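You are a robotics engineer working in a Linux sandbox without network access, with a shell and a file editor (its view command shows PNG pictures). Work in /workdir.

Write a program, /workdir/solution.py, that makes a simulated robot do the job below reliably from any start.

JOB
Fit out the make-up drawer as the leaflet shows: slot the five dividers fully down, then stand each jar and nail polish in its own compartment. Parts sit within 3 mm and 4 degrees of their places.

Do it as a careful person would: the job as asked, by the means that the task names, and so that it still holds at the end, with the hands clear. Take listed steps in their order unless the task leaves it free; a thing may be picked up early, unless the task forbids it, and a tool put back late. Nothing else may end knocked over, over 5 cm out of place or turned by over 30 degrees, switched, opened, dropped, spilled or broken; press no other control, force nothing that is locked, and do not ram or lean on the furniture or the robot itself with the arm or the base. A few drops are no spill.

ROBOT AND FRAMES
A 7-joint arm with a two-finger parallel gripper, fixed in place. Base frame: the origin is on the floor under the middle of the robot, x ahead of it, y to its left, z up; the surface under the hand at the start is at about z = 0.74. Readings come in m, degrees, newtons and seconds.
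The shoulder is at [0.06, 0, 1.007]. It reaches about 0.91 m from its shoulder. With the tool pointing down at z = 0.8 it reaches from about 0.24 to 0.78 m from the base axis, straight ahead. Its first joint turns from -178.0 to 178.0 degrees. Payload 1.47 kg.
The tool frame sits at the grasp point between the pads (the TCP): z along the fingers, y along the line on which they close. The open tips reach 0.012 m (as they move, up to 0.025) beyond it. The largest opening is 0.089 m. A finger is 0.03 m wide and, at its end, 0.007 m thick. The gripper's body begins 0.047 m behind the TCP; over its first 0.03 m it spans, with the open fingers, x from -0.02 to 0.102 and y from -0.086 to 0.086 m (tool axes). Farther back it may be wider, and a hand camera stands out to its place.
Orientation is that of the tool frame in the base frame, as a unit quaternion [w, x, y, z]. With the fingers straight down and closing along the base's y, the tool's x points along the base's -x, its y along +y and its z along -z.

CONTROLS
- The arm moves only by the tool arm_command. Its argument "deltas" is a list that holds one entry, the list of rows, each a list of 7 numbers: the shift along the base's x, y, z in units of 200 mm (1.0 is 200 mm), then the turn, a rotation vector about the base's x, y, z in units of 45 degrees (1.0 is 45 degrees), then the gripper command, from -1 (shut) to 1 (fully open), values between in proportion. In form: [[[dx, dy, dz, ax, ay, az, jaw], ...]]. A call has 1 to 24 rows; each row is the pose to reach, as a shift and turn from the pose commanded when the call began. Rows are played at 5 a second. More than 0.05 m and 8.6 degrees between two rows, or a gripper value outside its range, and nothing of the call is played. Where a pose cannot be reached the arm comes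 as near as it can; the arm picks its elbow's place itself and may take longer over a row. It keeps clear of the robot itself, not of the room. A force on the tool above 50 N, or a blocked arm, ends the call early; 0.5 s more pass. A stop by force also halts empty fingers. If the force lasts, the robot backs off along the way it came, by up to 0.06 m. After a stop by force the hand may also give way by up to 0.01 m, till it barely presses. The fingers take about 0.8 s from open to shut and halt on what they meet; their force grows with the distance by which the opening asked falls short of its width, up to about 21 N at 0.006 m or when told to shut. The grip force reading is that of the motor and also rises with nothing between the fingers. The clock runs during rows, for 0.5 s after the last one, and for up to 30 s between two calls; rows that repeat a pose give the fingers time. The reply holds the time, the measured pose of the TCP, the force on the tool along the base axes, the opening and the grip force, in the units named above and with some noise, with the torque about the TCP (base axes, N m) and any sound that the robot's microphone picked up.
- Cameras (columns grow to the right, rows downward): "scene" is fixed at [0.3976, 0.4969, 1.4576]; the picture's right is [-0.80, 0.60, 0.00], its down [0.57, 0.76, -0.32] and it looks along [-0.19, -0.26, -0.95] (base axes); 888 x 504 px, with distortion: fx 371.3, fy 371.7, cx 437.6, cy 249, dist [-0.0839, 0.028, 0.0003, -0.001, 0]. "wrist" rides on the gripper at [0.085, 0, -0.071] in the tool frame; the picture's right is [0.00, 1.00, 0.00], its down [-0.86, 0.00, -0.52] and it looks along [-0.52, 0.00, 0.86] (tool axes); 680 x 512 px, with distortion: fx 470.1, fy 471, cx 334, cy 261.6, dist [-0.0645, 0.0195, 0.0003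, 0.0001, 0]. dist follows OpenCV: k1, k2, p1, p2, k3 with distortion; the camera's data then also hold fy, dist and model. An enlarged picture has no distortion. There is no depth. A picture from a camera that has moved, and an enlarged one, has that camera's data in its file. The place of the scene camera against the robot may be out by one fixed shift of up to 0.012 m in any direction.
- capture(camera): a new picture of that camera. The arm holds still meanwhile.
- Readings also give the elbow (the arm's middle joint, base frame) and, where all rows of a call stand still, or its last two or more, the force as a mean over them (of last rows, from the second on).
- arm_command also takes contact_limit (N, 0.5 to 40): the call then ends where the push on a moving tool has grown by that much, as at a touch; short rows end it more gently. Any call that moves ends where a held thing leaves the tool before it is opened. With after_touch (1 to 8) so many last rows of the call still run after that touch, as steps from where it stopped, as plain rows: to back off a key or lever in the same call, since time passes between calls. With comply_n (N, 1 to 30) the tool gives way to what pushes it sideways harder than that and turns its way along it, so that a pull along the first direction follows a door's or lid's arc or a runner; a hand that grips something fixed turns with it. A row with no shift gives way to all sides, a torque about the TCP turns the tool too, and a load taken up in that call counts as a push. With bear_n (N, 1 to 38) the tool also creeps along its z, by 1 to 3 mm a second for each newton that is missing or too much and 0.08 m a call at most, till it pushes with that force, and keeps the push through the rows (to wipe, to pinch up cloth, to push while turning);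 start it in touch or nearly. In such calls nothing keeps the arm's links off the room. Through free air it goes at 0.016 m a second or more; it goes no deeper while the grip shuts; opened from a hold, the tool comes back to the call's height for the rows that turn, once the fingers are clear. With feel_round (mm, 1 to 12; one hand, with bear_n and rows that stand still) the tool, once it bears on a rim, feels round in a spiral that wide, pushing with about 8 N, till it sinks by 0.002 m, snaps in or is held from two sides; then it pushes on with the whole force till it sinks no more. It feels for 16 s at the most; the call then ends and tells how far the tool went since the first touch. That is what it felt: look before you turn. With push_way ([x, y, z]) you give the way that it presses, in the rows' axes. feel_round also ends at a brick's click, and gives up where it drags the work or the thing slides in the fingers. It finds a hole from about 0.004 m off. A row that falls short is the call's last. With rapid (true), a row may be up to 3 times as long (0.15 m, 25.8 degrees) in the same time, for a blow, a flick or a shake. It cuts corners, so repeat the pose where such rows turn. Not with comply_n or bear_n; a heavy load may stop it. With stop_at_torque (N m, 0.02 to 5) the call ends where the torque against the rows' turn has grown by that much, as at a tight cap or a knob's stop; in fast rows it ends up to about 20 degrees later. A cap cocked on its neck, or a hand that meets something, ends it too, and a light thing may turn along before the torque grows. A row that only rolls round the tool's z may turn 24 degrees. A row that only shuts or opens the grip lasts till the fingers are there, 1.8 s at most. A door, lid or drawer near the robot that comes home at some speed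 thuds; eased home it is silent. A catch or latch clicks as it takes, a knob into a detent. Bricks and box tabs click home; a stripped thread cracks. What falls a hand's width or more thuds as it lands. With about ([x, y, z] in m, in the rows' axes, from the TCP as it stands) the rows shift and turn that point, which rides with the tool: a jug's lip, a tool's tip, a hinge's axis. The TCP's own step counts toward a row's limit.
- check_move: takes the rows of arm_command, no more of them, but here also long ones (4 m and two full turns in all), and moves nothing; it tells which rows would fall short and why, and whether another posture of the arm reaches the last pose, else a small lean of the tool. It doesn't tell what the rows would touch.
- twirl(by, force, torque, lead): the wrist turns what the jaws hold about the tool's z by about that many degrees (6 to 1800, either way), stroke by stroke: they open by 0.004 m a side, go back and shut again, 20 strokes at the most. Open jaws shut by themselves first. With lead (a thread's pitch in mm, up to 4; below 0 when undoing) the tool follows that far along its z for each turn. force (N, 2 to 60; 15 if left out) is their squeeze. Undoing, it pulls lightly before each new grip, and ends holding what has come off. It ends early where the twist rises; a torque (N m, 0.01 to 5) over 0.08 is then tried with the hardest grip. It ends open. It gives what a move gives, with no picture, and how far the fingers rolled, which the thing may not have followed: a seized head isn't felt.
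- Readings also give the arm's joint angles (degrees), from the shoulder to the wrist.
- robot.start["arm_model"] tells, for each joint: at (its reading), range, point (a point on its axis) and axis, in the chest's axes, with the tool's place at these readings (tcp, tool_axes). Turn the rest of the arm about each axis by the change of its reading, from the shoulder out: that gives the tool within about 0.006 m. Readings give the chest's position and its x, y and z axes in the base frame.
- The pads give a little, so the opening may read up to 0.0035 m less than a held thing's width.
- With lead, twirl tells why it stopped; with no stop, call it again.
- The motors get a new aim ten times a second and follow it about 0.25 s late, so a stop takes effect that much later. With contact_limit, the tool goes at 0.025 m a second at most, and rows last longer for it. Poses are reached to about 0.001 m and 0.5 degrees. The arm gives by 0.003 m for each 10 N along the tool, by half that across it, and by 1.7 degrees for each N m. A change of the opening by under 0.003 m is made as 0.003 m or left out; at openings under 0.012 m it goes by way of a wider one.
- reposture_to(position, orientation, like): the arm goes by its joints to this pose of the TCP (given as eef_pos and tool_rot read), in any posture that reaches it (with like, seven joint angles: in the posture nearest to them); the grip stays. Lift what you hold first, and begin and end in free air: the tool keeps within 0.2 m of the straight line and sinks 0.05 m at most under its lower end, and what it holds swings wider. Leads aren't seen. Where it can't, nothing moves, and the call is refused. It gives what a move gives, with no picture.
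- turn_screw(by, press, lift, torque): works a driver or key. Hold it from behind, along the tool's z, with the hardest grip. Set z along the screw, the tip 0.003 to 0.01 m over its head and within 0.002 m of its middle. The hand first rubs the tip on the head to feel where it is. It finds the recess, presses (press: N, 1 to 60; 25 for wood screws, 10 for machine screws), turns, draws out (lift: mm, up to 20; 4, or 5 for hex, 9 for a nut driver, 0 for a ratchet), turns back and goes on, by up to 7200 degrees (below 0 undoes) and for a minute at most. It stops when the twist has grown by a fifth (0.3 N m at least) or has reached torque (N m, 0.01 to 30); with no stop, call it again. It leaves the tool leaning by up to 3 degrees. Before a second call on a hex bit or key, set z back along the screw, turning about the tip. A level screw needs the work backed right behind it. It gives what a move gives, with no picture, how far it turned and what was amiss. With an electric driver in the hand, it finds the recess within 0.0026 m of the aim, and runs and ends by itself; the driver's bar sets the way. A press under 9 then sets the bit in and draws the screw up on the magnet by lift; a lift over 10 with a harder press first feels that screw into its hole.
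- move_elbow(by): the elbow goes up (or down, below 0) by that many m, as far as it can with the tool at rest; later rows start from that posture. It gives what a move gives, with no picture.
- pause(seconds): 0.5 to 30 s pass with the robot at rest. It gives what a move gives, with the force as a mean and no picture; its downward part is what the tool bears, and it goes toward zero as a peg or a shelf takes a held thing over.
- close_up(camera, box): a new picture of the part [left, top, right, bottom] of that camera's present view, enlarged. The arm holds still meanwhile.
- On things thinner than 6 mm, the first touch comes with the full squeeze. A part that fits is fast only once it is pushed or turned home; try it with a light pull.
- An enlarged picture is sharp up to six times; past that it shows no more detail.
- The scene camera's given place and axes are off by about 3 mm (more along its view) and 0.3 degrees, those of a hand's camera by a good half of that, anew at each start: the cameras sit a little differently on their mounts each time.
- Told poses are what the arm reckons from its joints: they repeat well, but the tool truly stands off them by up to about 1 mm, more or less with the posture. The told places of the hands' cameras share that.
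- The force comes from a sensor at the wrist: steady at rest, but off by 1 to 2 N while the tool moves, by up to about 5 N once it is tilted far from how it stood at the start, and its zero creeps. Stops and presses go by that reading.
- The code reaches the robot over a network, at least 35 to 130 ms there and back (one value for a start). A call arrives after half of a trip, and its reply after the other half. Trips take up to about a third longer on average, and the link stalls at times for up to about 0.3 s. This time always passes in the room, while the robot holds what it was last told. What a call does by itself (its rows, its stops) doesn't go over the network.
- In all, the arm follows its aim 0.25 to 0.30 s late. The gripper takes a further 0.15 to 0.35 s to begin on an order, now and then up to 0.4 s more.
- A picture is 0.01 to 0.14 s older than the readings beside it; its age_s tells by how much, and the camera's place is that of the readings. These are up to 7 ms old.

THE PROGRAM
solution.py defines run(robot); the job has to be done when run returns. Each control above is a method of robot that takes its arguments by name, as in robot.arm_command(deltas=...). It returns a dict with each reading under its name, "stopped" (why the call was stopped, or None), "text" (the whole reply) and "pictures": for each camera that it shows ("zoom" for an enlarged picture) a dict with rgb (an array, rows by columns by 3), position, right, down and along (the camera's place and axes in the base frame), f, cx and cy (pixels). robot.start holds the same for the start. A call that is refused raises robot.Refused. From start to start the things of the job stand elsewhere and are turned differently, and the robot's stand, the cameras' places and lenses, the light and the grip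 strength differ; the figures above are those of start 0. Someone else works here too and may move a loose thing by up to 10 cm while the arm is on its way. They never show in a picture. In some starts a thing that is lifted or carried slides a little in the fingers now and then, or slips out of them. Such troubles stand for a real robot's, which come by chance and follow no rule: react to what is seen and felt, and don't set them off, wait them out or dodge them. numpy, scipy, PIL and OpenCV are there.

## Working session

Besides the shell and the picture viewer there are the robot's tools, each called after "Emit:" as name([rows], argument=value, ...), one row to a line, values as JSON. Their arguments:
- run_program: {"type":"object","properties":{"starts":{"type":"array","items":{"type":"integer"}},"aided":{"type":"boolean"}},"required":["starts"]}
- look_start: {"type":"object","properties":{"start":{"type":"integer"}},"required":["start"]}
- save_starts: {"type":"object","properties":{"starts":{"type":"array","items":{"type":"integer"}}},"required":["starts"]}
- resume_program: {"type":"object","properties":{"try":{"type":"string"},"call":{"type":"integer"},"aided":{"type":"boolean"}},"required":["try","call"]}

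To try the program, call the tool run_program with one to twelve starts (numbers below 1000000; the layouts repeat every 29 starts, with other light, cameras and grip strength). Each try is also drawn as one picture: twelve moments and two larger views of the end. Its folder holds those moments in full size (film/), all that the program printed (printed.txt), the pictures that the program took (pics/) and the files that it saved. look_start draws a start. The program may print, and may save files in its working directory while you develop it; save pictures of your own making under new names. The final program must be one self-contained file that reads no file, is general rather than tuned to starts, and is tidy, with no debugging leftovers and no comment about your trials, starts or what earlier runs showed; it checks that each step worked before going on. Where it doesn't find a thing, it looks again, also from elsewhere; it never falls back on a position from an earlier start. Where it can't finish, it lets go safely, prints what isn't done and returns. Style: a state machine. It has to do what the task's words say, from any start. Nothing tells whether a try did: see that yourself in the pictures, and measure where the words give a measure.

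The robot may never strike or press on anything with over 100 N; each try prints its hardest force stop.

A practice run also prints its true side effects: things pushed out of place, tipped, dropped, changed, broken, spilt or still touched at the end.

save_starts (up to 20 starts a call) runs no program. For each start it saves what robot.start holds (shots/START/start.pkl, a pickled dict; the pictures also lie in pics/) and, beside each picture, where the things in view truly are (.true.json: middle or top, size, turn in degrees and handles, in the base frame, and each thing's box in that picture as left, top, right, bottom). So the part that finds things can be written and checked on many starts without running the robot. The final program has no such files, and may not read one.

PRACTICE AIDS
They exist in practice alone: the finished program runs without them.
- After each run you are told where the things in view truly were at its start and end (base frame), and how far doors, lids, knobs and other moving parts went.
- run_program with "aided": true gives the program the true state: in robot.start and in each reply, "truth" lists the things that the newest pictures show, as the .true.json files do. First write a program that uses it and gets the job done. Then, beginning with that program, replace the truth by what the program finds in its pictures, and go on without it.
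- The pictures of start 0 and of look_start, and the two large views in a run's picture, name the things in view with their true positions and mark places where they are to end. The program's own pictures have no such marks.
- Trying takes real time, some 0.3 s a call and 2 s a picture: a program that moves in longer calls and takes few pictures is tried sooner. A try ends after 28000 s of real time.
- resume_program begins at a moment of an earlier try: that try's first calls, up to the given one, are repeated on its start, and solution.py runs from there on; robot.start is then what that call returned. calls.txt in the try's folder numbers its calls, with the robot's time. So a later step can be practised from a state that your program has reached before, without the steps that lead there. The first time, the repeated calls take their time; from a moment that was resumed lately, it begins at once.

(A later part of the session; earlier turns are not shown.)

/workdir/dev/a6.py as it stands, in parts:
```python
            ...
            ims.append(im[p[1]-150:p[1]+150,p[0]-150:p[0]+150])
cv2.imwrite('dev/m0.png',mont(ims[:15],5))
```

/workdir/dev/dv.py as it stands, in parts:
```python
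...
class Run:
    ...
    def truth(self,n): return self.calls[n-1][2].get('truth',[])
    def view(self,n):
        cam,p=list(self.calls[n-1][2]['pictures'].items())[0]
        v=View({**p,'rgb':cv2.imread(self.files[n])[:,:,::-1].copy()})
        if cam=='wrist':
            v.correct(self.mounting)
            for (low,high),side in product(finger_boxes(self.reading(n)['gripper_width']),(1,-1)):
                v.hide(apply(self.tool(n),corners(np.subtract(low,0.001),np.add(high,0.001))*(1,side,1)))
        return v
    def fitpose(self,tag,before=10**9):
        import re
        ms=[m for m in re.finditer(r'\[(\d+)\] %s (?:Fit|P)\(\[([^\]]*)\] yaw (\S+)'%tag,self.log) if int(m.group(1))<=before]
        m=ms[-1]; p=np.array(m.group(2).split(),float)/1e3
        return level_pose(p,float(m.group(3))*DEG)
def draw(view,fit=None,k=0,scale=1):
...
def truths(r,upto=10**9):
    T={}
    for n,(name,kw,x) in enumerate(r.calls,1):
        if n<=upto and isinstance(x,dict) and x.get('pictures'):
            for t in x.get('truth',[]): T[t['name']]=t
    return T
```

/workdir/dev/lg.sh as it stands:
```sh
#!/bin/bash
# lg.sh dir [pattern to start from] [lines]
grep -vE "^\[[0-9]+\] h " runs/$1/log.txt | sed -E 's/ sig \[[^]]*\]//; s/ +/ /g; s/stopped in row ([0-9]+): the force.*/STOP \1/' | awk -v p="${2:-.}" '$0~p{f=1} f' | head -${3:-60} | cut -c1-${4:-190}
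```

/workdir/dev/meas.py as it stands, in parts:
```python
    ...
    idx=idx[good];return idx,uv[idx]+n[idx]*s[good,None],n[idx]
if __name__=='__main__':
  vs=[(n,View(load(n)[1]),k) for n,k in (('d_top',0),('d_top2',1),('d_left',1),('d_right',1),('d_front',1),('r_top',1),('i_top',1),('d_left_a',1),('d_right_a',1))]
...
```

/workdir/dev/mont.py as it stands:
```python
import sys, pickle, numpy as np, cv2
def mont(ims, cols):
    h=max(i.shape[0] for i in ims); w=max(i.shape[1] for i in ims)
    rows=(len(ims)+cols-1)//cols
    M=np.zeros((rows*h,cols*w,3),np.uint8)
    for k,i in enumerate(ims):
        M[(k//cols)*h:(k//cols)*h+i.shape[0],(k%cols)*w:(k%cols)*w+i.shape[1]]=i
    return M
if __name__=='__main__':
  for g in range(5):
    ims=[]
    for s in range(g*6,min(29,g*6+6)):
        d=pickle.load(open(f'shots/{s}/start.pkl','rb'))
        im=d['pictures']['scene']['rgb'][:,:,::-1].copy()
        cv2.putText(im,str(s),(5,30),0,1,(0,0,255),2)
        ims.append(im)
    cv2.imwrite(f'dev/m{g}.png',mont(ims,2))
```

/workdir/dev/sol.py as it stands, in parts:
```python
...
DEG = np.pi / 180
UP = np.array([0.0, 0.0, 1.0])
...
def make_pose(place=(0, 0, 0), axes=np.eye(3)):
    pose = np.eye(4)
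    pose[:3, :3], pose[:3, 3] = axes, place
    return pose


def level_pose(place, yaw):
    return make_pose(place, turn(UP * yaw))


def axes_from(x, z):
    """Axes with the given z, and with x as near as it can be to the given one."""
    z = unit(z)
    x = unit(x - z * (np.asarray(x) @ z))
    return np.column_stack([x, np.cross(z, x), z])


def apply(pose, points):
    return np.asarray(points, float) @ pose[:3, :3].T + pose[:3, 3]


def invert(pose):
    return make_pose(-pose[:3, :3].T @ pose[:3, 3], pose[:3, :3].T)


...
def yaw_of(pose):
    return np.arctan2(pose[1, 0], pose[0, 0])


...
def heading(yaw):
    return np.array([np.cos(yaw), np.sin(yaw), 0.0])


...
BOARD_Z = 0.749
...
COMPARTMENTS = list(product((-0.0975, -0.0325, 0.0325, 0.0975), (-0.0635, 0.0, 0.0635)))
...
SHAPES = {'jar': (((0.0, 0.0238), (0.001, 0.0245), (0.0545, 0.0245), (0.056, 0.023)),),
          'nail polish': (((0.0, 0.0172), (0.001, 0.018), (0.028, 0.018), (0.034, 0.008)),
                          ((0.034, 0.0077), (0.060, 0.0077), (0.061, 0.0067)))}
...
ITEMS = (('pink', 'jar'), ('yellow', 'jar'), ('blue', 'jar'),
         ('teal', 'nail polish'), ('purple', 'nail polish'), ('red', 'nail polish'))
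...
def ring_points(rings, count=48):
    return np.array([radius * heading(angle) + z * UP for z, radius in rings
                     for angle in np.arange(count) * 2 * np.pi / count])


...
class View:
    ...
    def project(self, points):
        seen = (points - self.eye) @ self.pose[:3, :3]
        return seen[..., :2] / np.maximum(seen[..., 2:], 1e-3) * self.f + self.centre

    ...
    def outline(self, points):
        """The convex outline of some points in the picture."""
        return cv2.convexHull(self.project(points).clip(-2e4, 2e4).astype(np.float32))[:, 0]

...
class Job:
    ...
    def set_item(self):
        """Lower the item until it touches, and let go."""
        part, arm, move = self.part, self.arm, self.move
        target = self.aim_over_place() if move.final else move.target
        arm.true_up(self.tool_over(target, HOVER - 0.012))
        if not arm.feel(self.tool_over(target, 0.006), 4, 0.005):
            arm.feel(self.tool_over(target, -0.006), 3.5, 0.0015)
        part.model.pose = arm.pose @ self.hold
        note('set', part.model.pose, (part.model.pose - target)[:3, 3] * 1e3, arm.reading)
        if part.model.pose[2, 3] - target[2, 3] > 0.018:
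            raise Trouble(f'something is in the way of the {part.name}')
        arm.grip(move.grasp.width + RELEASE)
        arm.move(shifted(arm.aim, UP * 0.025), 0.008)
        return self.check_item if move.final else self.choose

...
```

Emit:
run_program(starts=[116,119,125,128,134,139,144,150], aided=true)

```text
start 116: the program ran to its end; ended at 1149 s after 805 calls; force stops 0; side effects: none; picture: runs/015_start116/film.png
truly, at the start (base frame, m): make-up drawer middle [0.214, 0.509, 0.788], turned -47.0 degrees; long divider middle [-0.016, 0.74, 0.769], turned 43.0 degrees; long divider middle [0.008, 0.715, 0.769], turned 43.0 degrees; short divider middle [0.031, 0.69, 0.769], turned 43.0 degrees; short divider middle [0.054, 0.665, 0.769], turned 43.0 degrees; short divider middle [0.077, 0.64, 0.769], turned 43.0 degrees; pink jar middle [0.479, 0.303, 0.777], turned 40.0 degrees; blue jar middle [0.154, 0.311, 0.777], turned -79.0 degrees; yellow jar middle [0.296, 0.149, 0.777], turned 49.0 degrees; red nail polish middle [0.391, 0.39, 0.779], turned 173.0 degrees; purple nail polish middle [0.566, 0.465, 0.758], turned -48.0 degrees; teal nail polish middle [0.341, 0.311, 0.779], turned 175.0 degrees; green work board middle [0.207, 0.502, 0.751], turned -47.0 degrees
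truly, at the end (base frame, m): make-up drawer middle [0.214, 0.509, 0.788], turned -47.0 degrees; long divider middle [0.2, 0.496, 0.775], turned 133.0 degrees; long divider middle [0.246, 0.54, 0.775], turned 133.0 degrees; short divider middle [0.178, 0.565, 0.775], turned 43.0 degrees; short divider middle [0.223, 0.518, 0.775], turned 43.0 degrees; short divider middle [0.268, 0.471, 0.775], turned 43.0 degrees; pink jar middle [0.202, 0.634, 0.783], turned 98.0 degrees; blue jar middle [0.246, 0.584, 0.783], turned -81.0 degrees; yellow jar middle [0.336, 0.491, 0.783], turned 17.0 degrees; red nail polish middle [0.391, 0.39, 0.779], turned 173.0 degrees; purple nail polish middle [0.566, 0.465, 0.758], turned -48.0 degrees; teal nail polish middle [0.244, 0.404, 0.785], turned 173.0 degrees; chest leaflet middle [0.805, 0.437, 0.873], turned -45.0 degrees; drawer leaflet middle [0.433, 0.746, 0.873], turned -37.0 degrees; folded teal t-shirt middle [0.596, 0.125, 0.771], turned -44.0 degrees; folded teal t-shirt middle [0.599, 0.134, 0.75], turned -46.0 degrees
Not done: purple nail polish, red nail polish - the purple nail polish has moved

start 119: the program ran to its end; ended at 1424 s after 954 calls; force stops 0; side effects: none; picture: runs/015_start119/film.png
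truly, at the start (base frame, m): make-up drawer middle [0.29, 0.431, 0.788], turned -45.0 degrees; long divider middle [0.053, 0.654, 0.769], turned 45.0 degrees; long divider middle [0.077, 0.63, 0.769], turned 45.0 degrees; short divider middle [0.101, 0.606, 0.769], turned 45.0 degrees; short divider middle [0.125, 0.582, 0.769], turned 45.0 degrees; short divider middle [0.149, 0.558, 0.769], turned 45.0 degrees; pink jar middle [0.512, 0.173, 0.777], turned -64.0 degrees; blue jar middle [0.421, 0.09, 0.777], turned 103.0 degrees; yellow jar middle [0.653, 0.281, 0.774], turned 113.0 degrees; red nail polish middle [0.467, 0.279, 0.779], turned 9.0 degrees; purple nail polish middle [0.548, 0.479, 0.757], turned -47.0 degrees; teal nail polish middle [0.339, 0.199, 0.779], turned -118.0 degrees; green work board middle [0.283, 0.424, 0.751], turned -45.0 degrees; drawer leaflet middle [0.534, 0.682, 0.873], turned -47.0 degrees
truly, at the end (base frame, m): make-up drawer middle [0.29, 0.432, 0.788], turned -45.0 degrees; long divider middle [0.276, 0.418, 0.775], turned 135.0 degrees; long divider middle [0.321, 0.463, 0.775], turned 135.0 degrees; short divider middle [0.253, 0.486, 0.775], turned 45.0 degrees; short divider middle [0.299, 0.44, 0.775], turned 45.0 degrees; short divider middle [0.345, 0.394, 0.775], turned 45.0 degrees; pink jar middle [0.275, 0.556, 0.783], turned 26.0 degrees; blue jar middle [0.321, 0.508, 0.783], turned 163.0 degrees; yellow jar middle [0.414, 0.416, 0.783], turned 176.0 degrees; red nail polish middle [0.467, 0.279, 0.779], turned 9.0 degrees; purple nail polish middle [0.533, 0.33, 0.766], turned -177.0 degrees; teal nail polish middle [0.323, 0.327, 0.785], turned -103.0 degrees; folded teal t-shirt middle [0.666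, 0.054, 0.771], turned -44.0 degrees; folded teal t-shirt middle [0.669, 0.064, 0.75], turned -46.0 degrees; chest leaflet middle [0.876, 0.367, 0.873], turned -45.0 degrees; green work board middle [0.283, 0.424, 0.751], turned -45.0 degrees
Not done: purple nail polish, red nail polish - the purple nail polish has moved

start 125: the program ran to its end; ended at 873 s after 536 calls; force stops 0; side effects: none; picture: runs/015_start125/film.png
truly, at the start (base frame, m): make-up drawer middle [0.29, 0.502, 0.788], turned -45.0 degrees; long divider middle [0.053, 0.725, 0.769], turned 45.0 degrees; long divider middle [0.077, 0.701, 0.769], turned 45.0 degrees; short divider middle [0.101, 0.677, 0.769], turned 45.0 degrees; short divider middle [0.125, 0.653, 0.769], turned 45.0 degrees; short divider middle [0.149, 0.629, 0.769], turned 45.0 degrees; pink jar middle [0.675, 0.318, 0.764], turned -130.0 degrees; blue jar middle [0.376, 0.126, 0.774], turned 141.0 degrees; yellow jar middle [0.474, 0.199, 0.777], turned -37.0 degrees; red nail polish middle [0.421, 0.317, 0.779], turned 73.0 degrees; purple nail polish middle [0.561, 0.41, 0.779], turned 130.0 degrees; teal nail polish middle [0.461, 0.362, 0.779], turned 29.0 degrees
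truly, at the end (base frame, m): make-up drawer middle [0.29, 0.503, 0.788], turned -45.0 degrees; long divider middle [0.276, 0.489, 0.775], turned 135.0 degrees; long divider middle [0.321, 0.534, 0.775], turned 135.0 degrees; short divider middle [0.253, 0.557, 0.775], turned 45.0 degrees; short divider middle [0.299, 0.511, 0.775], turned 45.0 degrees; short divider middle [0.345, 0.466, 0.775], turned 45.0 degrees; pink jar middle [0.529, 0.321, 0.773], turned 123.0 degrees; blue jar middle [0.376, 0.126, 0.773], turned 142.0 degrees; yellow jar middle [0.474, 0.199, 0.777], turned -37.0 degrees; red nail polish middle [0.421, 0.317, 0.779], turned 73.0 degrees; purple nail polish middle [0.561, 0.41, 0.779], turned 130.0 degrees; teal nail polish middle [0.461, 0.362, 0.779], turned 29.0 degrees; folded teal t-shirt middle [0.666, 0.125, 0.771], turned -44.0 degrees; folded teal t-shirt middle [0.669, 0.134, 0.75], turned -46.0 degrees; green work board middle [0.283, 0.495, 0.751], turned -45.0 degrees; chest leaflet middle [0.876, 0.437, 0.873], turned -45.0 degrees
Not done: pink jar, yellow jar, blue jar, teal nail polish, purple nail polish, red nail polish - the arm fell short

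start 128: the program ran to its end; ended at 1054 s after 692 calls; force stops 0; side effects: none; picture: runs/015_start128/film.png
truly, at the start (base frame, m): make-up drawer middle [0.354, 0.377, 0.788], turned -46.0 degrees; long divider middle [0.12, 0.603, 0.769], turned 44.0 degrees; long divider middle [0.144, 0.579, 0.769], turned 44.0 degrees; short divider middle [0.168, 0.554, 0.769], turned 44.0 degrees; short divider middle [0.191, 0.53, 0.769], turned 44.0 degrees; short divider middle [0.215, 0.506, 0.769], turned 44.0 degrees; pink jar middle [0.408, 0.026, 0.773], turned -152.0 degrees; blue jar middle [0.657, 0.112, 0.764], turned 40.0 degrees; yellow jar middle [0.722, 0.176, 0.764], turned 48.0 degrees; red nail polish middle [0.634, 0.317, 0.779], turned 4.0 degrees; purple nail polish middle [0.467, 0.173, 0.779], turned -162.0 degrees; teal nail polish middle [0.529, 0.211, 0.779], turned 54.0 degrees
truly, at the end (base frame, m): make-up drawer middle [0.354, 0.377, 0.788], turned -46.0 degrees; long divider middle [0.34, 0.363, 0.775], turned 134.0 degrees; long divider middle [0.386, 0.408, 0.775], turned 134.0 degrees; short divider middle [0.318, 0.432, 0.775], turned 44.0 degrees; short divider middle [0.363, 0.385, 0.775], turned 44.0 degrees; short divider middle [0.408, 0.339, 0.775], turned 44.0 degrees; pink jar middle [0.341, 0.498, 0.783], turned -1.0 degrees; blue jar middle [0.387, 0.451, 0.783], turned -147.0 degrees; yellow jar middle [0.476, 0.359, 0.783], turned 70.0 degrees; red nail polish middle [0.25, 0.411, 0.785], turned 17.0 degrees; purple nail polish middle [0.388, 0.361, 0.785], turned -54.0 degrees; teal nail polish middle [0.386, 0.271, 0.785], turned 68.0 degrees; green work board middle [0.347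, 0.37, 0.751], turned -46.0 degrees; drawer leaflet middle [0.556, 0.635, 0.873], turned -38.0 degrees
The drawer is fitted out.

start 134: the program ran to its end; ended at 1141 s after 801 calls; force stops 0; side effects: none; picture: runs/015_start134/film.png
truly, at the start (base frame, m): make-up drawer middle [0.331, 0.457, 0.788], turned -45.0 degrees; long divider middle [0.093, 0.678, 0.769], turned 45.0 degrees; long divider middle [0.117, 0.654, 0.769], turned 45.0 degrees; short divider middle [0.141, 0.631, 0.769], turned 45.0 degrees; short divider middle [0.165, 0.607, 0.769], turned 45.0 degrees; short divider middle [0.19, 0.583, 0.769], turned 45.0 degrees; pink jar middle [0.63, 0.28, 0.777], turned -161.0 degrees; blue jar middle [0.5, 0.142, 0.777], turned 29.0 degrees; yellow jar middle [0.506, 0.256, 0.777], turned -127.0 degrees; red nail polish middle [0.545, 0.349, 0.779], turned 175.0 degrees; purple nail polish middle [0.629, 0.462, 0.757], turned 128.0 degrees; teal nail polish middle [0.389, 0.231, 0.779], turned 93.0 degrees
truly, at the end (base frame, m): make-up drawer middle [0.331, 0.457, 0.788], turned -45.0 degrees; long divider middle [0.317, 0.444, 0.775], turned 135.0 degrees; long divider middle [0.363, 0.489, 0.775], turned 135.0 degrees; short divider middle [0.294, 0.512, 0.775], turned 45.0 degrees; short divider middle [0.34, 0.466, 0.775], turned 45.0 degrees; short divider middle [0.386, 0.42, 0.775], turned 45.0 degrees; pink jar middle [0.316, 0.58, 0.783], turned -100.0 degrees; blue jar middle [0.363, 0.535, 0.783], turned 89.0 degrees; yellow jar middle [0.453, 0.444, 0.783], turned -157.0 degrees; red nail polish middle [0.545, 0.349, 0.779], turned 175.0 degrees; purple nail polish middle [0.629, 0.462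, 0.757], turned 128.0 degrees; teal nail polish middle [0.366, 0.352, 0.785], turned 107.0 degrees; drawer leaflet middle [0.561, 0.699, 0.873], turned -46.0 degrees; chest leaflet middle [0.911, 0.402, 0.873], turned -45.0 degrees; green work board middle [0.324, 0.45, 0.751], turned -45.0 degrees; folded teal t-shirt middle [0.702, 0.09, 0.771], turned -44.0 degrees
Not done: purple nail polish, red nail polish - there is no way to take it

start 139: the program ran to its end; ended at 1418 s after 1035 calls; force stops 0; side effects: none; picture: runs/015_start139/film.png
truly, at the start (base frame, m): make-up drawer middle [0.184, 0.538, 0.788], turned -46.0 degrees; long divider middle [-0.049, 0.765, 0.769], turned 44.0 degrees; long divider middle [-0.025, 0.741, 0.769], turned 44.0 degrees; short divider middle [-0.001, 0.716, 0.769], turned 44.0 degrees; short divider middle [0.022, 0.692, 0.769], turned 44.0 degrees; short divider middle [0.046, 0.667, 0.769], turned 44.0 degrees; pink jar middle [0.459, 0.43, 0.777], turned -89.0 degrees; blue jar middle [0.289, 0.221, 0.777], turned 70.0 degrees; yellow jar middle [0.39, 0.26, 0.777], turned -98.0 degrees; red nail polish middle [0.468, 0.561, 0.757], turned -42.0 degrees; purple nail polish middle [0.323, 0.412, 0.779], turned 149.0 degrees; teal nail polish middle [0.304, 0.319, 0.779], turned 109.0 degrees; green work board middle [0.177, 0.531, 0.751], turned -46.0 degrees
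truly, at the end (base frame, m): make-up drawer middle [0.184, 0.538, 0.788], turned -46.0 degrees; long divider middle [0.17, 0.525, 0.775], turned 134.0 degrees; long divider middle [0.216, 0.569, 0.775], turned 134.0 degrees; short divider middle [0.148, 0.594, 0.775], turned 44.0 degrees; short divider middle [0.193, 0.547, 0.775], turned 44.0 degrees; short divider middle [0.238, 0.5, 0.775], turned 44.0 degrees; pink jar middle [0.17, 0.663, 0.783], turned -45.0 degrees; blue jar middle [0.215, 0.615, 0.783], turned 100.0 degrees; yellow jar middle [0.306, 0.522, 0.783], turned -144.0 degrees; red nail polish middle [0.468, 0.561, 0.757], turned -42.0 degrees; purple nail polish middle [0.217, 0.523, 0.785], turned 178.0 degrees; teal nail polish middle [0.216, 0.433, 0.785], turned 92.0 degrees; drawer leaflet middle [0.371, 0.811, 0.873], turned -50.0 degrees; green work board middle [0.177, 0.531, 0.751], turned -46.0 degrees; chest leaflet middle [0.77, 0.473, 0.873], turned -45.0 degrees; folded teal t-shirt middle [0.56, 0.16, 0.771], turned -44.0 degrees
Not done: red nail polish - the red nail polish has moved

start 144: the program ran to its end; ended at 789 s after 555 calls; force stops 0; side effects: none; picture: runs/015_start144/film.png
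truly, at the start (base frame, m): make-up drawer middle [0.238, 0.486, 0.788], turned -46.0 degrees; long divider middle [0.005, 0.713, 0.769], turned 44.0 degrees; long divider middle [0.028, 0.689, 0.769], turned 44.0 degrees; short divider middle [0.052, 0.664, 0.769], turned 44.0 degrees; short divider middle [0.075, 0.64, 0.769], turned 44.0 degrees; short divider middle [0.099, 0.615, 0.769], turned 44.0 degrees; pink jar middle [0.327, 0.13, 0.777], turned -60.0 degrees; blue jar middle [0.176, 0.289, 0.777], turned -144.0 degrees; yellow jar middle [0.525, 0.203, 0.764], turned -143.0 degrees; red nail polish middle [0.43, 0.395, 0.779], turned -70.0 degrees; purple nail polish middle [0.466, 0.487, 0.779], turned -180.0 degrees; teal nail polish middle [0.319, 0.265, 0.779], turned -46.0 degrees; green work board middle [0.23, 0.479, 0.751], turned -46.0 degrees
truly, at the end (base frame, m): make-up drawer middle [0.238, 0.486, 0.788], turned -46.0 degrees; long divider middle [0.224, 0.472, 0.775], turned 134.0 degrees; long divider middle [0.27, 0.517, 0.775], turned 134.0 degrees; short divider middle [0.202, 0.541, 0.775], turned 44.0 degrees; short divider middle [0.246, 0.494, 0.775], turned 44.0 degrees; short divider middle [0.292, 0.447, 0.775], turned 44.0 degrees; pink jar middle [0.226, 0.609, 0.783], turned -1.0 degrees; blue jar middle [0.27, 0.562, 0.783], turned -144.0 degrees; yellow jar middle [0.36, 0.468, 0.783], turned -80.0 degrees; red nail polish middle [0.133, 0.521, 0.785], turned -72.0 degrees; purple nail polish middle [0.269, 0.471, 0.785], turned -92.0 degrees; teal nail polish middle [0.269, 0.381, 0.785], turned -47.0 degrees; green work board middle [0.23, 0.479, 0.751], turned -46.0 degrees; drawer leaflet middle [0.454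, 0.725, 0.873], turned -46.0 degrees
The drawer is fitted out.

start 150: the program ran to its end; ended at 1294 s after 906 calls; force stops 0; side effects: none; picture: runs/015_start150/film.png
truly, at the start (base frame, m): make-up drawer middle [0.305, 0.439, 0.788], turned -44.0 degrees; long divider middle [0.064, 0.657, 0.769], turned 46.0 degrees; long divider middle [0.088, 0.634, 0.769], turned 46.0 degrees; short divider middle [0.113, 0.61, 0.769], turned 46.0 degrees; short divider middle [0.137, 0.587, 0.769], turned 46.0 degrees; short divider middle [0.162, 0.563, 0.769], turned 46.0 degrees; pink jar middle [0.628, 0.275, 0.777], turned -155.0 degrees; blue jar middle [0.397, 0.063, 0.773], turned 38.0 degrees; yellow jar middle [0.474, 0.21, 0.777], turned 135.0 degrees; red nail polish middle [0.45, 0.51, 0.779], turned -45.0 degrees; purple nail polish middle [0.49, 0.286, 0.779], turned 134.0 degrees; teal nail polish middle [0.444, 0.315, 0.779], turned 58.0 degrees
truly, at the end (base frame, m): make-up drawer middle [0.305, 0.439, 0.788], turned -44.0 degrees; long divider middle [0.291, 0.426, 0.775], turned 136.0 degrees; long divider middle [0.336, 0.472, 0.775], turned 136.0 degrees; short divider middle [0.267, 0.493, 0.775], turned 46.0 degrees; short divider middle [0.314, 0.449, 0.775], turned 46.0 degrees; short divider middle [0.361, 0.404, 0.775], turned 46.0 degrees; pink jar middle [0.287, 0.56, 0.783], turned -95.0 degrees; blue jar middle [0.335, 0.517, 0.783], turned 169.0 degrees; yellow jar middle [0.428, 0.426, 0.783], turned 106.0 degrees; red nail polish middle [0.416, 0.543, 0.767], turned 46.0 degrees; purple nail polish middle [0.337, 0.424, 0.785], turned -119.0 degrees; teal nail polish middle [0.338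, 0.335, 0.785], turned 104.0 degrees; drawer leaflet middle [0.546, 0.653, 0.873], turned -45.0 degrees; green work board middle [0.298, 0.432, 0.751], turned -44.0 degrees
Not done: red nail polish - there is no way to take it
```

```bash
cd /workdir; cat > dev/ev.py <<'E'
import sys; sys.path.insert(0,'/workdir/dev')
from dv import *
from collections import Counter
for d in sorted(glob.glob('runs/%s_*'%sys.argv[1])):
    r=Run(d); T=truths(r); s=d[5:]+' '
    if 'make-up drawer' in T:
        t=T['make-up drawer']; D=r.fitpose('drawer'); yaw=yaw_of(D)
        c=np.array(t['centre'])+0.0125*heading(yaw+np.pi/2); D=level_pose((c[0],c[1],BOARD_Z),yaw)
        for c,k in ITEMS:
            t=T.get(c+' '+k)
            if t:
                p=apply(invert(D),t['centre']); e=min((p[:2]-q for q in np.array(COMPARTMENTS)),key=np.linalg.norm)
                s+='%s(%.1f,%.1f) '%(c[0:2],*e*1e3) if np.linalg.norm(e)<.02 else c[:2]+'-- '
    s+=' snags '+','.join(m.group(2) for m in re.finditer(r'seated (\S+) (\d+)',r.log))+' stops '+','.join('%.1f'%float(m.group(1)) for m in re.finditer(r'seated (\S+) (\d+)',r.log))
    s+=' picks %d cpu %s'%(r.log.count('gripped'),re.search(r'cpu (\S+)',r.log).group(1))
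    print(s)
    for k,v in Counter(re.findall(r'TROUBLE (.*)',r.log)+re.findall(r'\] (REFUSED.*|TEXT.*|pressed.*|LOST)',r.log)).items(): print('      ',v,k[:150])
E
python3 dev/ev.py 015; for s in 116 119 134 139 150; do echo $s; dev/lg.sh 015_start$s "find_item (purple|red) n" 400 | grep -v "==" | grep -v "\] drawer" | grep -m1 -B5 -A4 TROUBLE | cut -c1-170; done;  dev/lg.sh 015_start125 "find_item" 400 | grep -v "==" | head -22
```

```text
015_start116 pi(-1.8,0.8) ye(-0.9,0.6) bl(-0.3,-1.3) te(-0.4,1.0) pu-- re--  snags 1,2,1,1,2 stops 0.3,4.7,0.5,-0.1,-1.2 picks 9 cpu 52.13
       26 pick_item the blue jar has moved
       4 pick_item the purple nail polish has moved
       1 pressed [ 0.0167 -0.4833 -0.2833]
015_start119 pi(-0.8,1.0) ye(1.5,0.4) bl(0.6,-0.4) te(0.1,0.1) pu-- re--  snags 1,1,0,1,1 stops 3.1,3.9,0.6,0.5,3.3 picks 12 cpu 59.16
       1 set_item stopped in row 2: the held thing left the tool; the commanded pose is now the measured one
       1 find_item the pink jar has moved
       1 find_item the purple nail polish is not where it was
       1 search_item the purple nail polish is not found
       26 pick_item the purple nail polish has moved
       1 pressed [-0.2833  0.0167 -0.2833]
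       1 pressed [-0.0833 -0.0833  0.0167]
       1 pressed [0.1167 0.1167 0.1167]
015_start125 pi-- ye-- bl-- te-- pu-- re--  snags 2,1,2,1,0 stops -0.2,0.3,-0.3,0.2,0.2 picks 13 cpu 21.4
       6 pick_item the arm fell short
       1 pick_item stopped in row 5: the arm was blocked (arm near the robot's body); the commanded pose is now the measured one
       1 TEXT out of reach, approached as far as the arm can: row 4 (row 4: the arm would meet the robot's body; short by 0.006 m and 5.0 degrees)
       5 TEXT out of reach, approached as far as the arm can: row 1 (row 1: the arm would meet the robot's body; short by 0.006 m and 6.0 degrees)
       2 TEXT out of reach, approached as far as the arm can: row 4 (row 4: the arm would meet the robot's body; short by 0.005 m and 5.0 degrees)
       3 TEXT out of reach, approached as far as the arm can: row 5 (row 5: the arm would meet the robot's body; short by 0.005 m and 5.0 degrees)
       1 TEXT out of reach, approached as far as the arm can: row 5 (row 5: the arm would meet the robot's body; short by 0.008 m and 7.0 degrees)
       1 TEXT out of reach, approached as far as the arm can: row 1 (row 1: the arm would meet the robot's body; short by 0.007 m and 6.0 degrees)
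015_start128 pi(1.7,-1.0) ye(0.4,-1.1) bl(2.4,-0.8) te(0.8,0.1) pu(2.7,0.7) re(0.6,0.1)  snags 2,1,1,0,2 stops 0.0,-0.5,0.1,0.1,-0.8 picks 16 cpu 33.35
       1 pick_item the purple nail polish has moved
       1 find_item the purple nail polish has moved
015_start134 pi(0.4,1.0) ye(-1.6,0.5) bl(0.5,2.0) te(1.2,0.9) pu-- re--  snags 3,0,0,0,1 stops 0.0,0.2,0.2,0.6,-0.6 picks 9 cpu 72.51
       30 plan_move there is no way to take it
015_start139 pi(-2.4,0.5) ye(-1.5,0.9) bl(-1.6,-0.3) te(0.4,1.4) pu(1.2,0.9) re--  snags 0,0,0,1,2 stops 0.6,-0.5,0.1,0.0,-0.3 picks 10 cpu 61.77
       1 find_divider stopped in row 4: the arm was blocked (arm near the robot's body); the commanded pose is now the measured one
       8 pick_item the purple nail polish has moved
       21 pick_item the red nail polish has moved
015_start144 pi(0.5,0.6) ye(0.0,-0.5) bl(-0.1,-0.3) te(-0.3,0.6) pu(-0.2,-0.5) re(-0.5,-0.4)  snags 2,0,1,1,0 stops -0.6,-1.1,-0.4,-0.2,-0.5 picks 12 cpu 29.04
015_start150 pi(0.7,-1.2) ye(0.2,-0.2) bl(0.1,1.0) te(-1.7,-1.2) pu(1.0,-1.2) re--  snags 5,0,0,0,0 stops 3.0,-0.1,0.2,17.0,0.3 picks 12 cpu 74.89
       1 pick_item stopped in row 4: the held thing left the tool; the commanded pose is now the measured one
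       18 plan_move there is no way to take it
       11 find_item the red nail polish is not where it was
       1 pressed [0.0167 0.3167 0.0167]
       1 pressed [0.1167 0.1167 0.1167]
116
[736] locate purple nail polish Fit([542.3 445. 754.5] yaw -136.59 tilt 86.90 sup 0.41 n 63)
[736] move False P([542.3 445. 754.5] yaw 41.80 tilt 86.9) P([497.4 385.5 767. ] yaw -163.67 tilt 90.0) 0.0374 [-19.3069 0. 48.0927] 105
[743] hover Fit([536.9 439.1 745.5] yaw -139.29 tilt 92.13 sup 0.70 n 53)
[743] TROUBLE pick_item the purple nail polish has moved
[756] locate purple nail polish Fit([542.4 444.5 754.6] yaw 41.78 tilt 87.29 sup 0.41 n 62)
[756] move False P([542.4 444.5 754.6] yaw 42.38 tilt 87.3) P([497.4 385.5 767. ] yaw -163.67 tilt 90.0) 0.0374 [-19.3069 0. 48.0927] 105
[763] hover Fit([537.2 439.1 746.2] yaw -139.28 tilt 91.98 sup 0.72 n 55)
[763] TROUBLE pick_item the purple nail polish has moved
119
[544] locate purple nail polish Fit([526.6 458. 754.6] yaw -135.85 tilt 86.94 sup 0.37 n 56)
[544] TROUBLE find_item the purple nail polish is not where it was
[550] locate purple nail polish Fit(None)
[552] locate purple nail polish Fit(None)
[554] locate purple nail polish Fit(None)
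[556] locate purple nail polish Fit(None)
134
[441] locate purple nail polish Fit([633.2 458.1 728.2] yaw -0.73 tilt 24.86 sup 0.52 n 31)
[451] locate purple nail polish Fit([607.2 462.4 751.6] yaw 131.50 tilt 86.08 sup 0.39 n 57)
[451] TROUBLE plan_move there is no way to take it
[463] locate purple nail polish Fit([625.1 441.7 751.1] yaw -48.14 tilt 85.26 sup 0.46 n 67)
[463] TROUBLE plan_move there is no way to take it
[475] locate purple nail polish Fit([625. 441.7 752.6] yaw -44.56 tilt 87.85 sup 0.48 n 70)
[475] TROUBLE plan_move there is no way to take it
139
[473] locate purple nail polish Fit([320.2 412.1 746.5] yaw 0.02 tilt 2.95 sup 0.59 n 79)
[473] move True P([322.6 411.6 749. ] yaw 90.00 tilt 0.0) P([214.5 523.1 755. ] yaw 133.89 tilt 0.0) 0.0374 [ 0. 0. 61.988] 0
[478] hover Fit([321.7 413.1 749. ] yaw 90.00 tilt 0.00 sup 0.32 n 24)
[478] TROUBLE pick_item the purple nail polish has moved
[487] locate purple nail polish Fit([320. 411.5 745.9] yaw 0.01 tilt 3.52 sup 0.54 n 72)
[487] move True P([322. 411.6 749. ] yaw 90.00 tilt 0.0) P([214.5 523.1 755. ] yaw 133.89 tilt 0.0) 0.0374 [ 0. 0. 61.988] 0
[492] hover Fit([321.9 413.1 749. ] yaw 90.00 tilt 0.00 sup 0.31 n 23)
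[492] TROUBLE pick_item the purple nail polish has moved
150
[530] move True P([450.7 509.2 749. ] yaw 45.00 tilt 0.0) P([199.6 469.5 755. ] yaw 46.16 tilt 0.0) 0.0374 [ 0. 0. 61.988] 0
[536] hover Fit([451.1 509.4 749. ] yaw 45.00 tilt 0.00 sup 0.68 n 50)
[536] refined P([450.9 509.3 749. ] yaw 45.00 tilt 0.0)
[540] gripped R([451.1 509.2 811.2] F[0.1, 0.7, 0.0] T[-0.1, 0.01, -0.01] w17.0 ff27.7 )
[542] STOP arm_command stopped in row 4: the held thing left the tool; the commanded pose is now the measured one
[542] TROUBLE pick_item stopped in row 4: the held thing left the tool; the commanded pose is now the measured one
[554] locate red nail polish Fit([439.4 541.8 764.5] yaw 44.08 tilt 72.85 sup 0.44 n 53)
[554] TROUBLE plan_move there is no way to take it
[566] locate red nail polish Fit([438. 519.6 768.2] yaw 135.95 tilt 98.39 sup 0.38 n 54)
[566] TROUBLE find_item the red nail polish is not where it was
[342] locate pink jar Fit([653.4 335.8 763.6] yaw 138.05 tilt 88.06 sup 0.77 n 92)
[342] move False P([653.4 335.8 763.6] yaw 140.56 tilt 88.1) P([552.4 332.4 773.5] yaw 0.00 tilt 90.0) 0.071 [14.7264 0. 28. ] 90
[349] hover Fit([651.8 335.8 763. ] yaw 140.56 tilt 85.96 sup 0.78 n 47)
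[349] refined P([653.3 335.5 763.3] yaw 140.62 tilt 89.1)
[353] gripped R([674.7 318.3 777.6] F[0.2, -0.4, -0.4] T[0.09, 0.01, 0.0] w48.1 ff26.9 )
[363] set P([553.1 332.8 772.4] yaw -74.52 tilt 90.1) [ 0.6569 0.3759 -1.0964] R([529.1 318.3 787.1] F[-0.2, 0.1, 0.1] T[-0.02, -0.02, -0.01] w48.1 ff26.8 STOP 8
[371] locate pink jar Fit([553.5 333.7 771.7] yaw 37.99 tilt 88.92 sup 0.72 n 86)
[371] move False P([553.5 333.7 771.7] yaw 31.00 tilt 88.9) P([351.5 247.6 749. ] yaw -165.00 tilt 0.0) 0.071 [10.4132 0. 46.3328] 45
[375] hover Fit([552.6 332.9 771.3] yaw -148.91 tilt 91.91 sup 0.77 n 46)
[375] refined P([553.1 333.5 771.8] yaw 28.42 tilt 89.9)
[379] gripped R([513.2 309.2 782.7] F[-0.1, -0.8, -0.6] T[0.05, -0.12, -0.03] w48.1 ff26.7 )
[383] TEXT out of reach, approached as far as the arm can: row 4 (row 4: the arm would meet the robot's body; short by 0.006 m and 5.0 degrees)
[384] TEXT out of reach, approached as far as the arm can: row 1 (row 1: the arm would meet the robot's body; short by 0.006 m and 6.0 degrees)
[384] TROUBLE pick_item the arm fell short
[396] locate pink jar Fit([553.3 334.1 771.8] yaw 30.77 tilt 89.10 sup 0.71 n 85)
[396] move False P([553.3 334.1 771.8] yaw 30.85 tilt 89.1) P([351.5 247.6 749. ] yaw -165.00 tilt 0.0) 0.071 [10.4132 0. 46.3328] 45
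[400] hover Fit([552.7 333.5 770.8] yaw -148.82 tilt 91.58 sup 0.73 n 44)
[400] refined P([553. 334. 771.5] yaw 28.81 tilt 89.8)
[404] gripped R([513.4 309.7 783. ] F[-0.7, 0.1, -0.6] T[0.03, -0.13, -0.07] w48.1 ff26.4 )
[408] TEXT out of reach, approached as far as the arm can: row 4 (row 4: the arm would meet the robot's body; short by 0.005 m and 5.0 degrees)
[409] TEXT out of reach, approached as far as the arm can: row 1 (row 1: the arm would meet the robot's body; short by 0.006 m and 6.0 degrees)
[409] TROUBLE pick_item the arm fell short
```

```bash
cd /workdir; cat > dev/cases.py <<'E'
import sys; sys.path.insert(0,'/workdir/dev')
from dv import *
def cases(tag,limit=2):
    """(run, colour, kind, kind of view, call numbers, truth)"""
    out=[]
    for d in sorted(glob.glob('runs/%s_*'%tag)):
        r=Run(d); cur=None; state=None; seen={}; ns=sorted(r.files)
        for line in r.log.split('\n'):
            m=re.match(r'\[(\d+)\] == (\w+) ?(\w*) ?(jar|nail polish)?',line)
            if m: state=m.group(2); cur=(m.group(3),m.group(4))
            m=re.match(r'\[(\d+)\] (locate|hover|placed) ',line)
            if m and cur[1] and state in('find_item','pick_item','check_item','_check'):
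                n=int(m.group(1)); calls=[k for k in ns if k<=n][-2 if m.group(2)=='locate' else -1:]
                t=[t for k in calls for t in r.truth(k) if t['name']==' '.join(cur)]
                if t:
                    key=(cur,m.group(2),tuple(np.round(t[0]['centre'],2))); seen[key]=seen.get(key,0)+1
                    if seen[key]<=limit: out.append((r,*cur,m.group(2),calls,t[0]))
    return out
def crop(v,c,half=0.05,size=240,f=None):
    p=v.project(np.array(c)); s=size/(2*half*v.f/np.linalg.norm(np.array(c)-v.eye))
    im=draw(v,f,scale=s); im=cv2.copyMakeBorder(im,size,size,size,size,0); q=(p*s).astype(int)+size
    q=np.clip(q,size//2,np.array(im.shape[1::-1])-size//2)
    return im[q[1]-size//2:q[1]+size//2,q[0]-size//2:q[0]+size//2].copy()
if __name__=='__main__':
    ims=[]
    for r,c,k,w,calls,t in cases('015',1):
        if k!='jar' and w in('locate','hover') and (t['tilt']>10 or r.d.endswith('139')):
            for n in calls:
                im=crop(r.view(n),t['centre']); cv2.putText(im,'%s %s %d'%(r.d[-3:],w,n),(3,14),0,.5,(0,255,255)); ims.append(im)
    print(len(ims)); cv2.imwrite('dev/m0.png',mont(ims[:28],7))
E
python3 dev/cases.py
```

```text
22
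```

View /workdir/dev/m0.png

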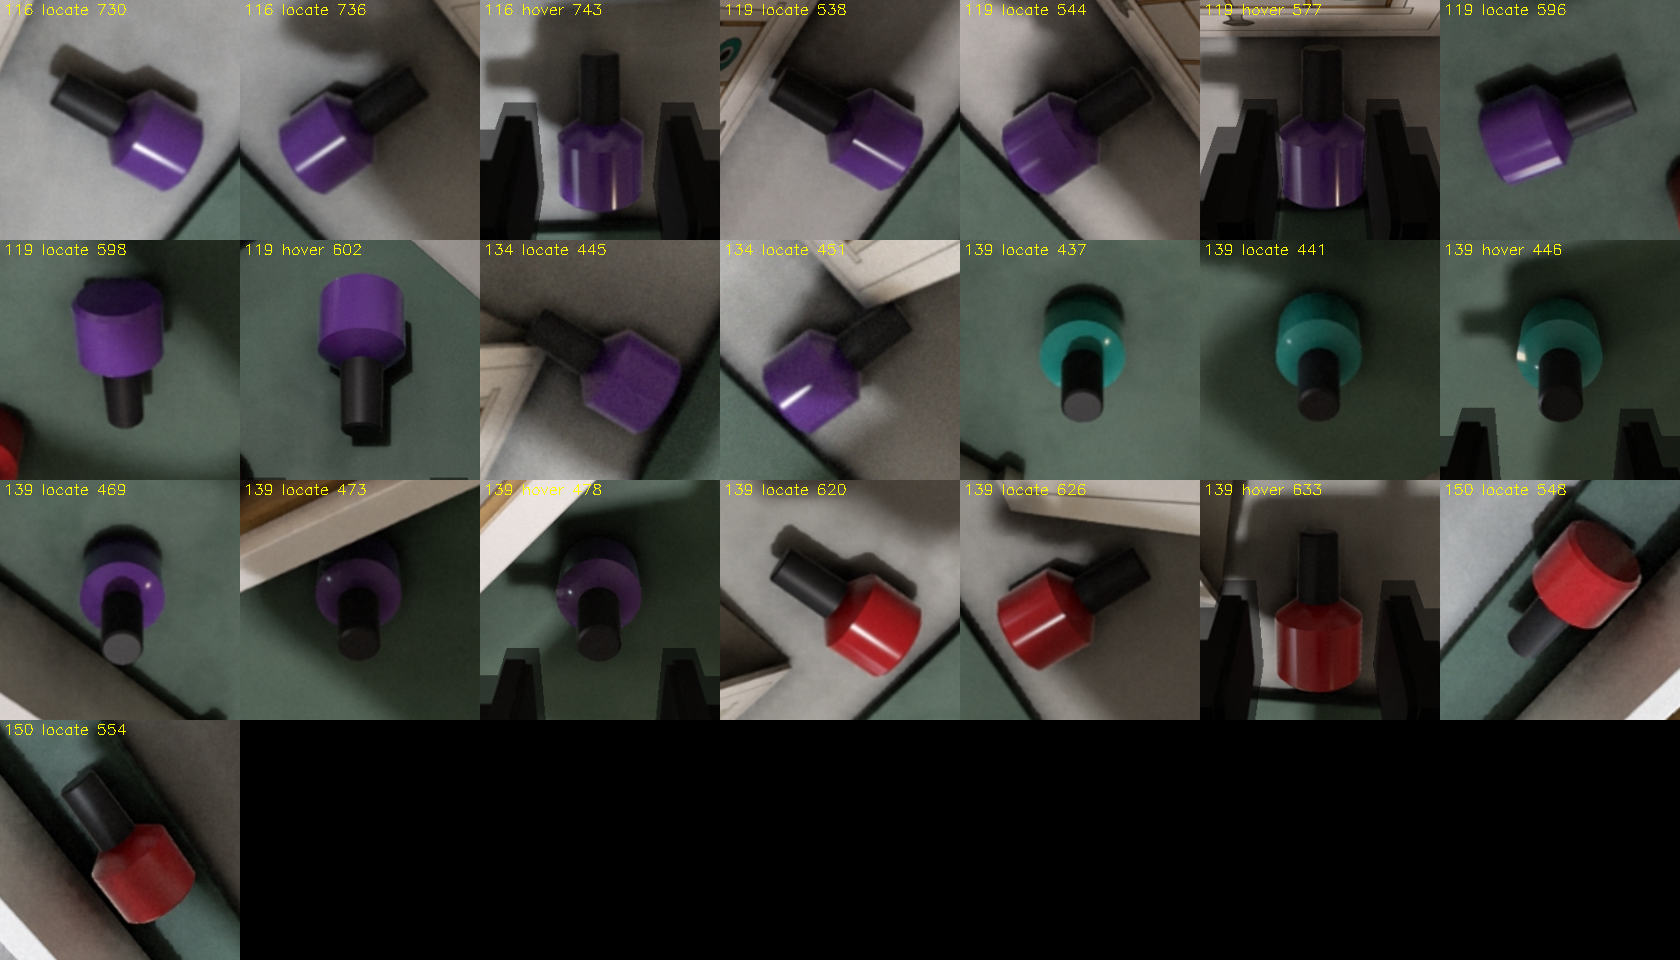

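```bash
cd /workdir; cat > dev/a7.py <<'E'
from cases import *
ims=[]
for r,c,k,w,calls,t in cases('015',1):
    if k!='jar' and w in('locate','hover') and t['tilt']>10 and (r.d[-3:],calls[-1]) in (('116',736),('116',743),('139',626),('139',633)):
        print(t)
        ax=heading((t['yaw']+90)*DEG); ax*=np.sign(ax@np.array(t['centre'])); pose=make_pose(np.array(t['centre'])-ax*.0305,axes_from(UP,ax))
        for n in calls:
            v=r.view(n); S=520; p=v.project(np.array(t['centre'])); s=S/(2*.042*v.f/np.linalg.norm(np.array(t['centre'])-v.eye))
            M=np.array([[s,0,S/2-s*p[0]],[0,s,S/2-s*p[1]]]); im=cv2.warpAffine(v.rgb[:,:,::-1].copy(),M,(S,S),flags=cv2.INTER_CUBIC); im=(255*(im.clip(0,255)/255)**.7).astype(np.uint8)
            for rings in SHAPES[k]:
                o=v.outline(apply(pose,ring_points(rings)))@M[:,:2].T+M[:,2]; cv2.polylines(im,[o.round().astype(np.int32)],True,(0,255,255),1)
            ims.append(im)
cv2.imwrite('/workdir/dev/m0.png',mont(ims,3))
E
PYTHONPATH=dev python3 dev/a7.py
```

```text
Traceback (most recent call last):
  File "/workdir/dev/a7.py", line 1, in <module>
    from cases import *
  File "/workdir/dev/cases.py", line 2, in <module>
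    from dv import *
  File "/workdir/dev/dv.py", line 2, in <module>
    from sol import *
  File "/workdir/dev/sol.py", line 11, in <module>
    import cv2
ModuleNotFoundError: No module named 'cv2'
```

View /workdir/dev/m0.png

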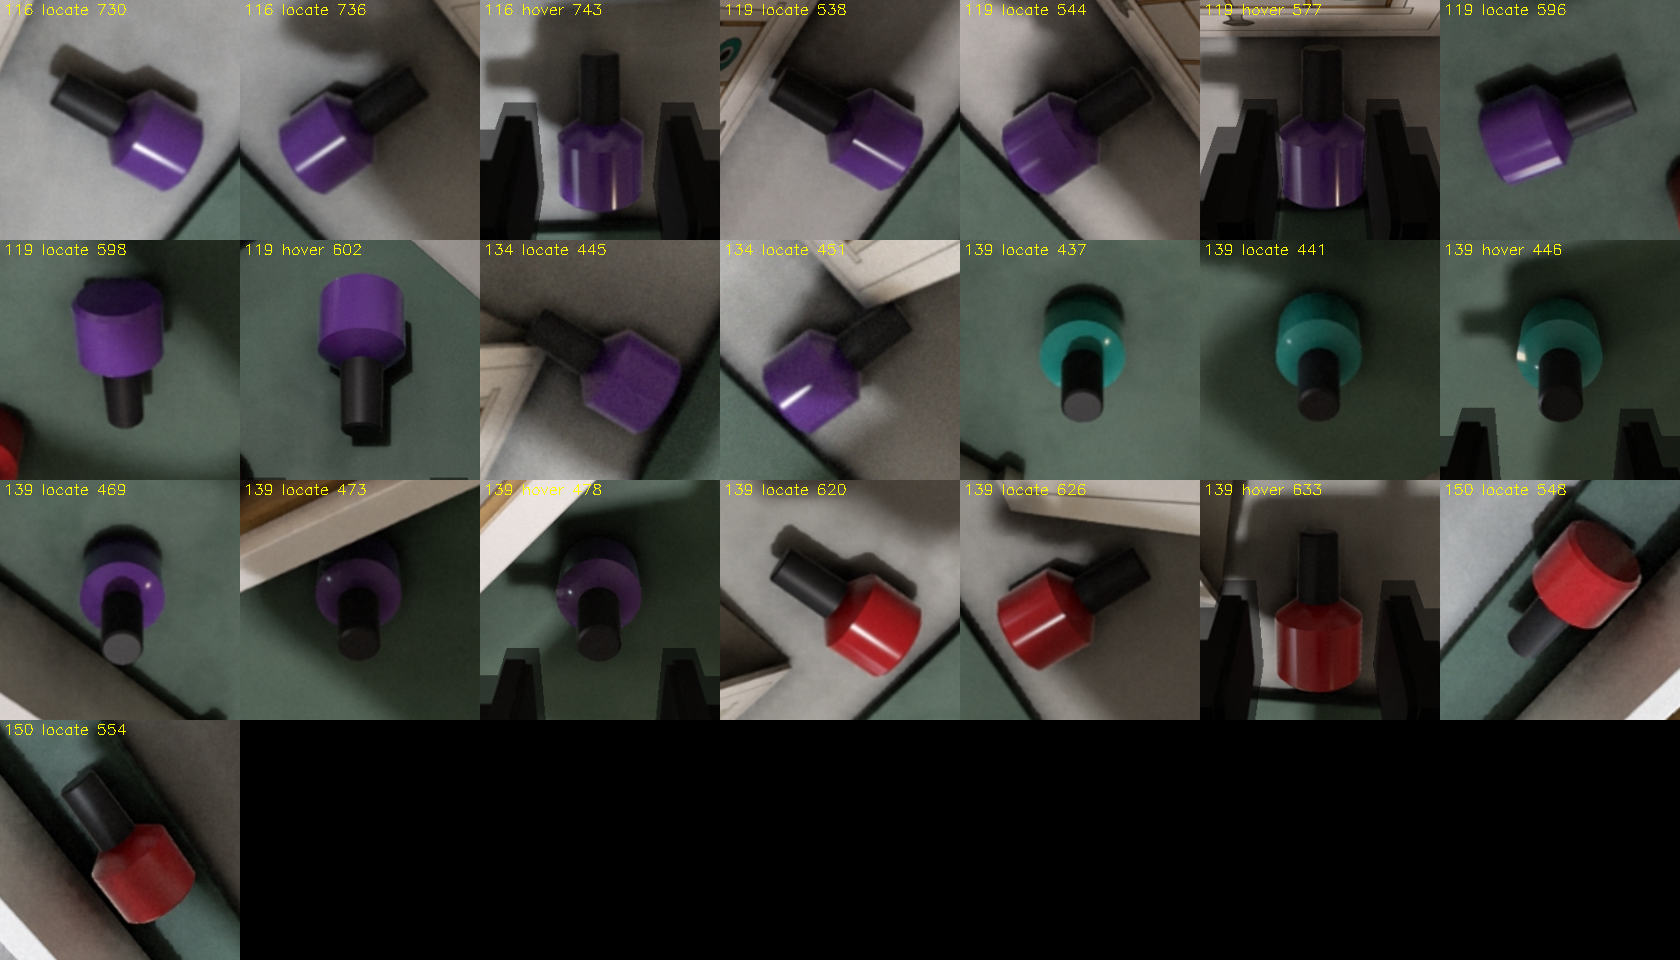

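```bash
cd /workdir; python3 dev/a7.py && echo ok
```

```text
{'name': 'purple nail polish', 'centre': [0.566, 0.465, 0.758], 'size': [0.036, 0.036, 0.061], 'yaw': -48.0, 'tilt': 90, 'foot_top_z': [0.733, 0.783]}
{'name': 'purple nail polish', 'centre': [0.566, 0.465, 0.758], 'size': [0.036, 0.036, 0.061], 'yaw': -48.0, 'tilt': 90, 'foot_top_z': [0.733, 0.783]}
{'name': 'red nail polish', 'centre': [0.468, 0.561, 0.757], 'size': [0.036, 0.036, 0.061], 'yaw': -42.0, 'tilt': 90, 'foot_top_z': [0.735, 0.779]}
{'name': 'red nail polish', 'centre': [0.468, 0.561, 0.757], 'size': [0.036, 0.036, 0.061], 'yaw': -42.0, 'tilt': 90, 'foot_top_z': [0.735, 0.779]}
ok
```

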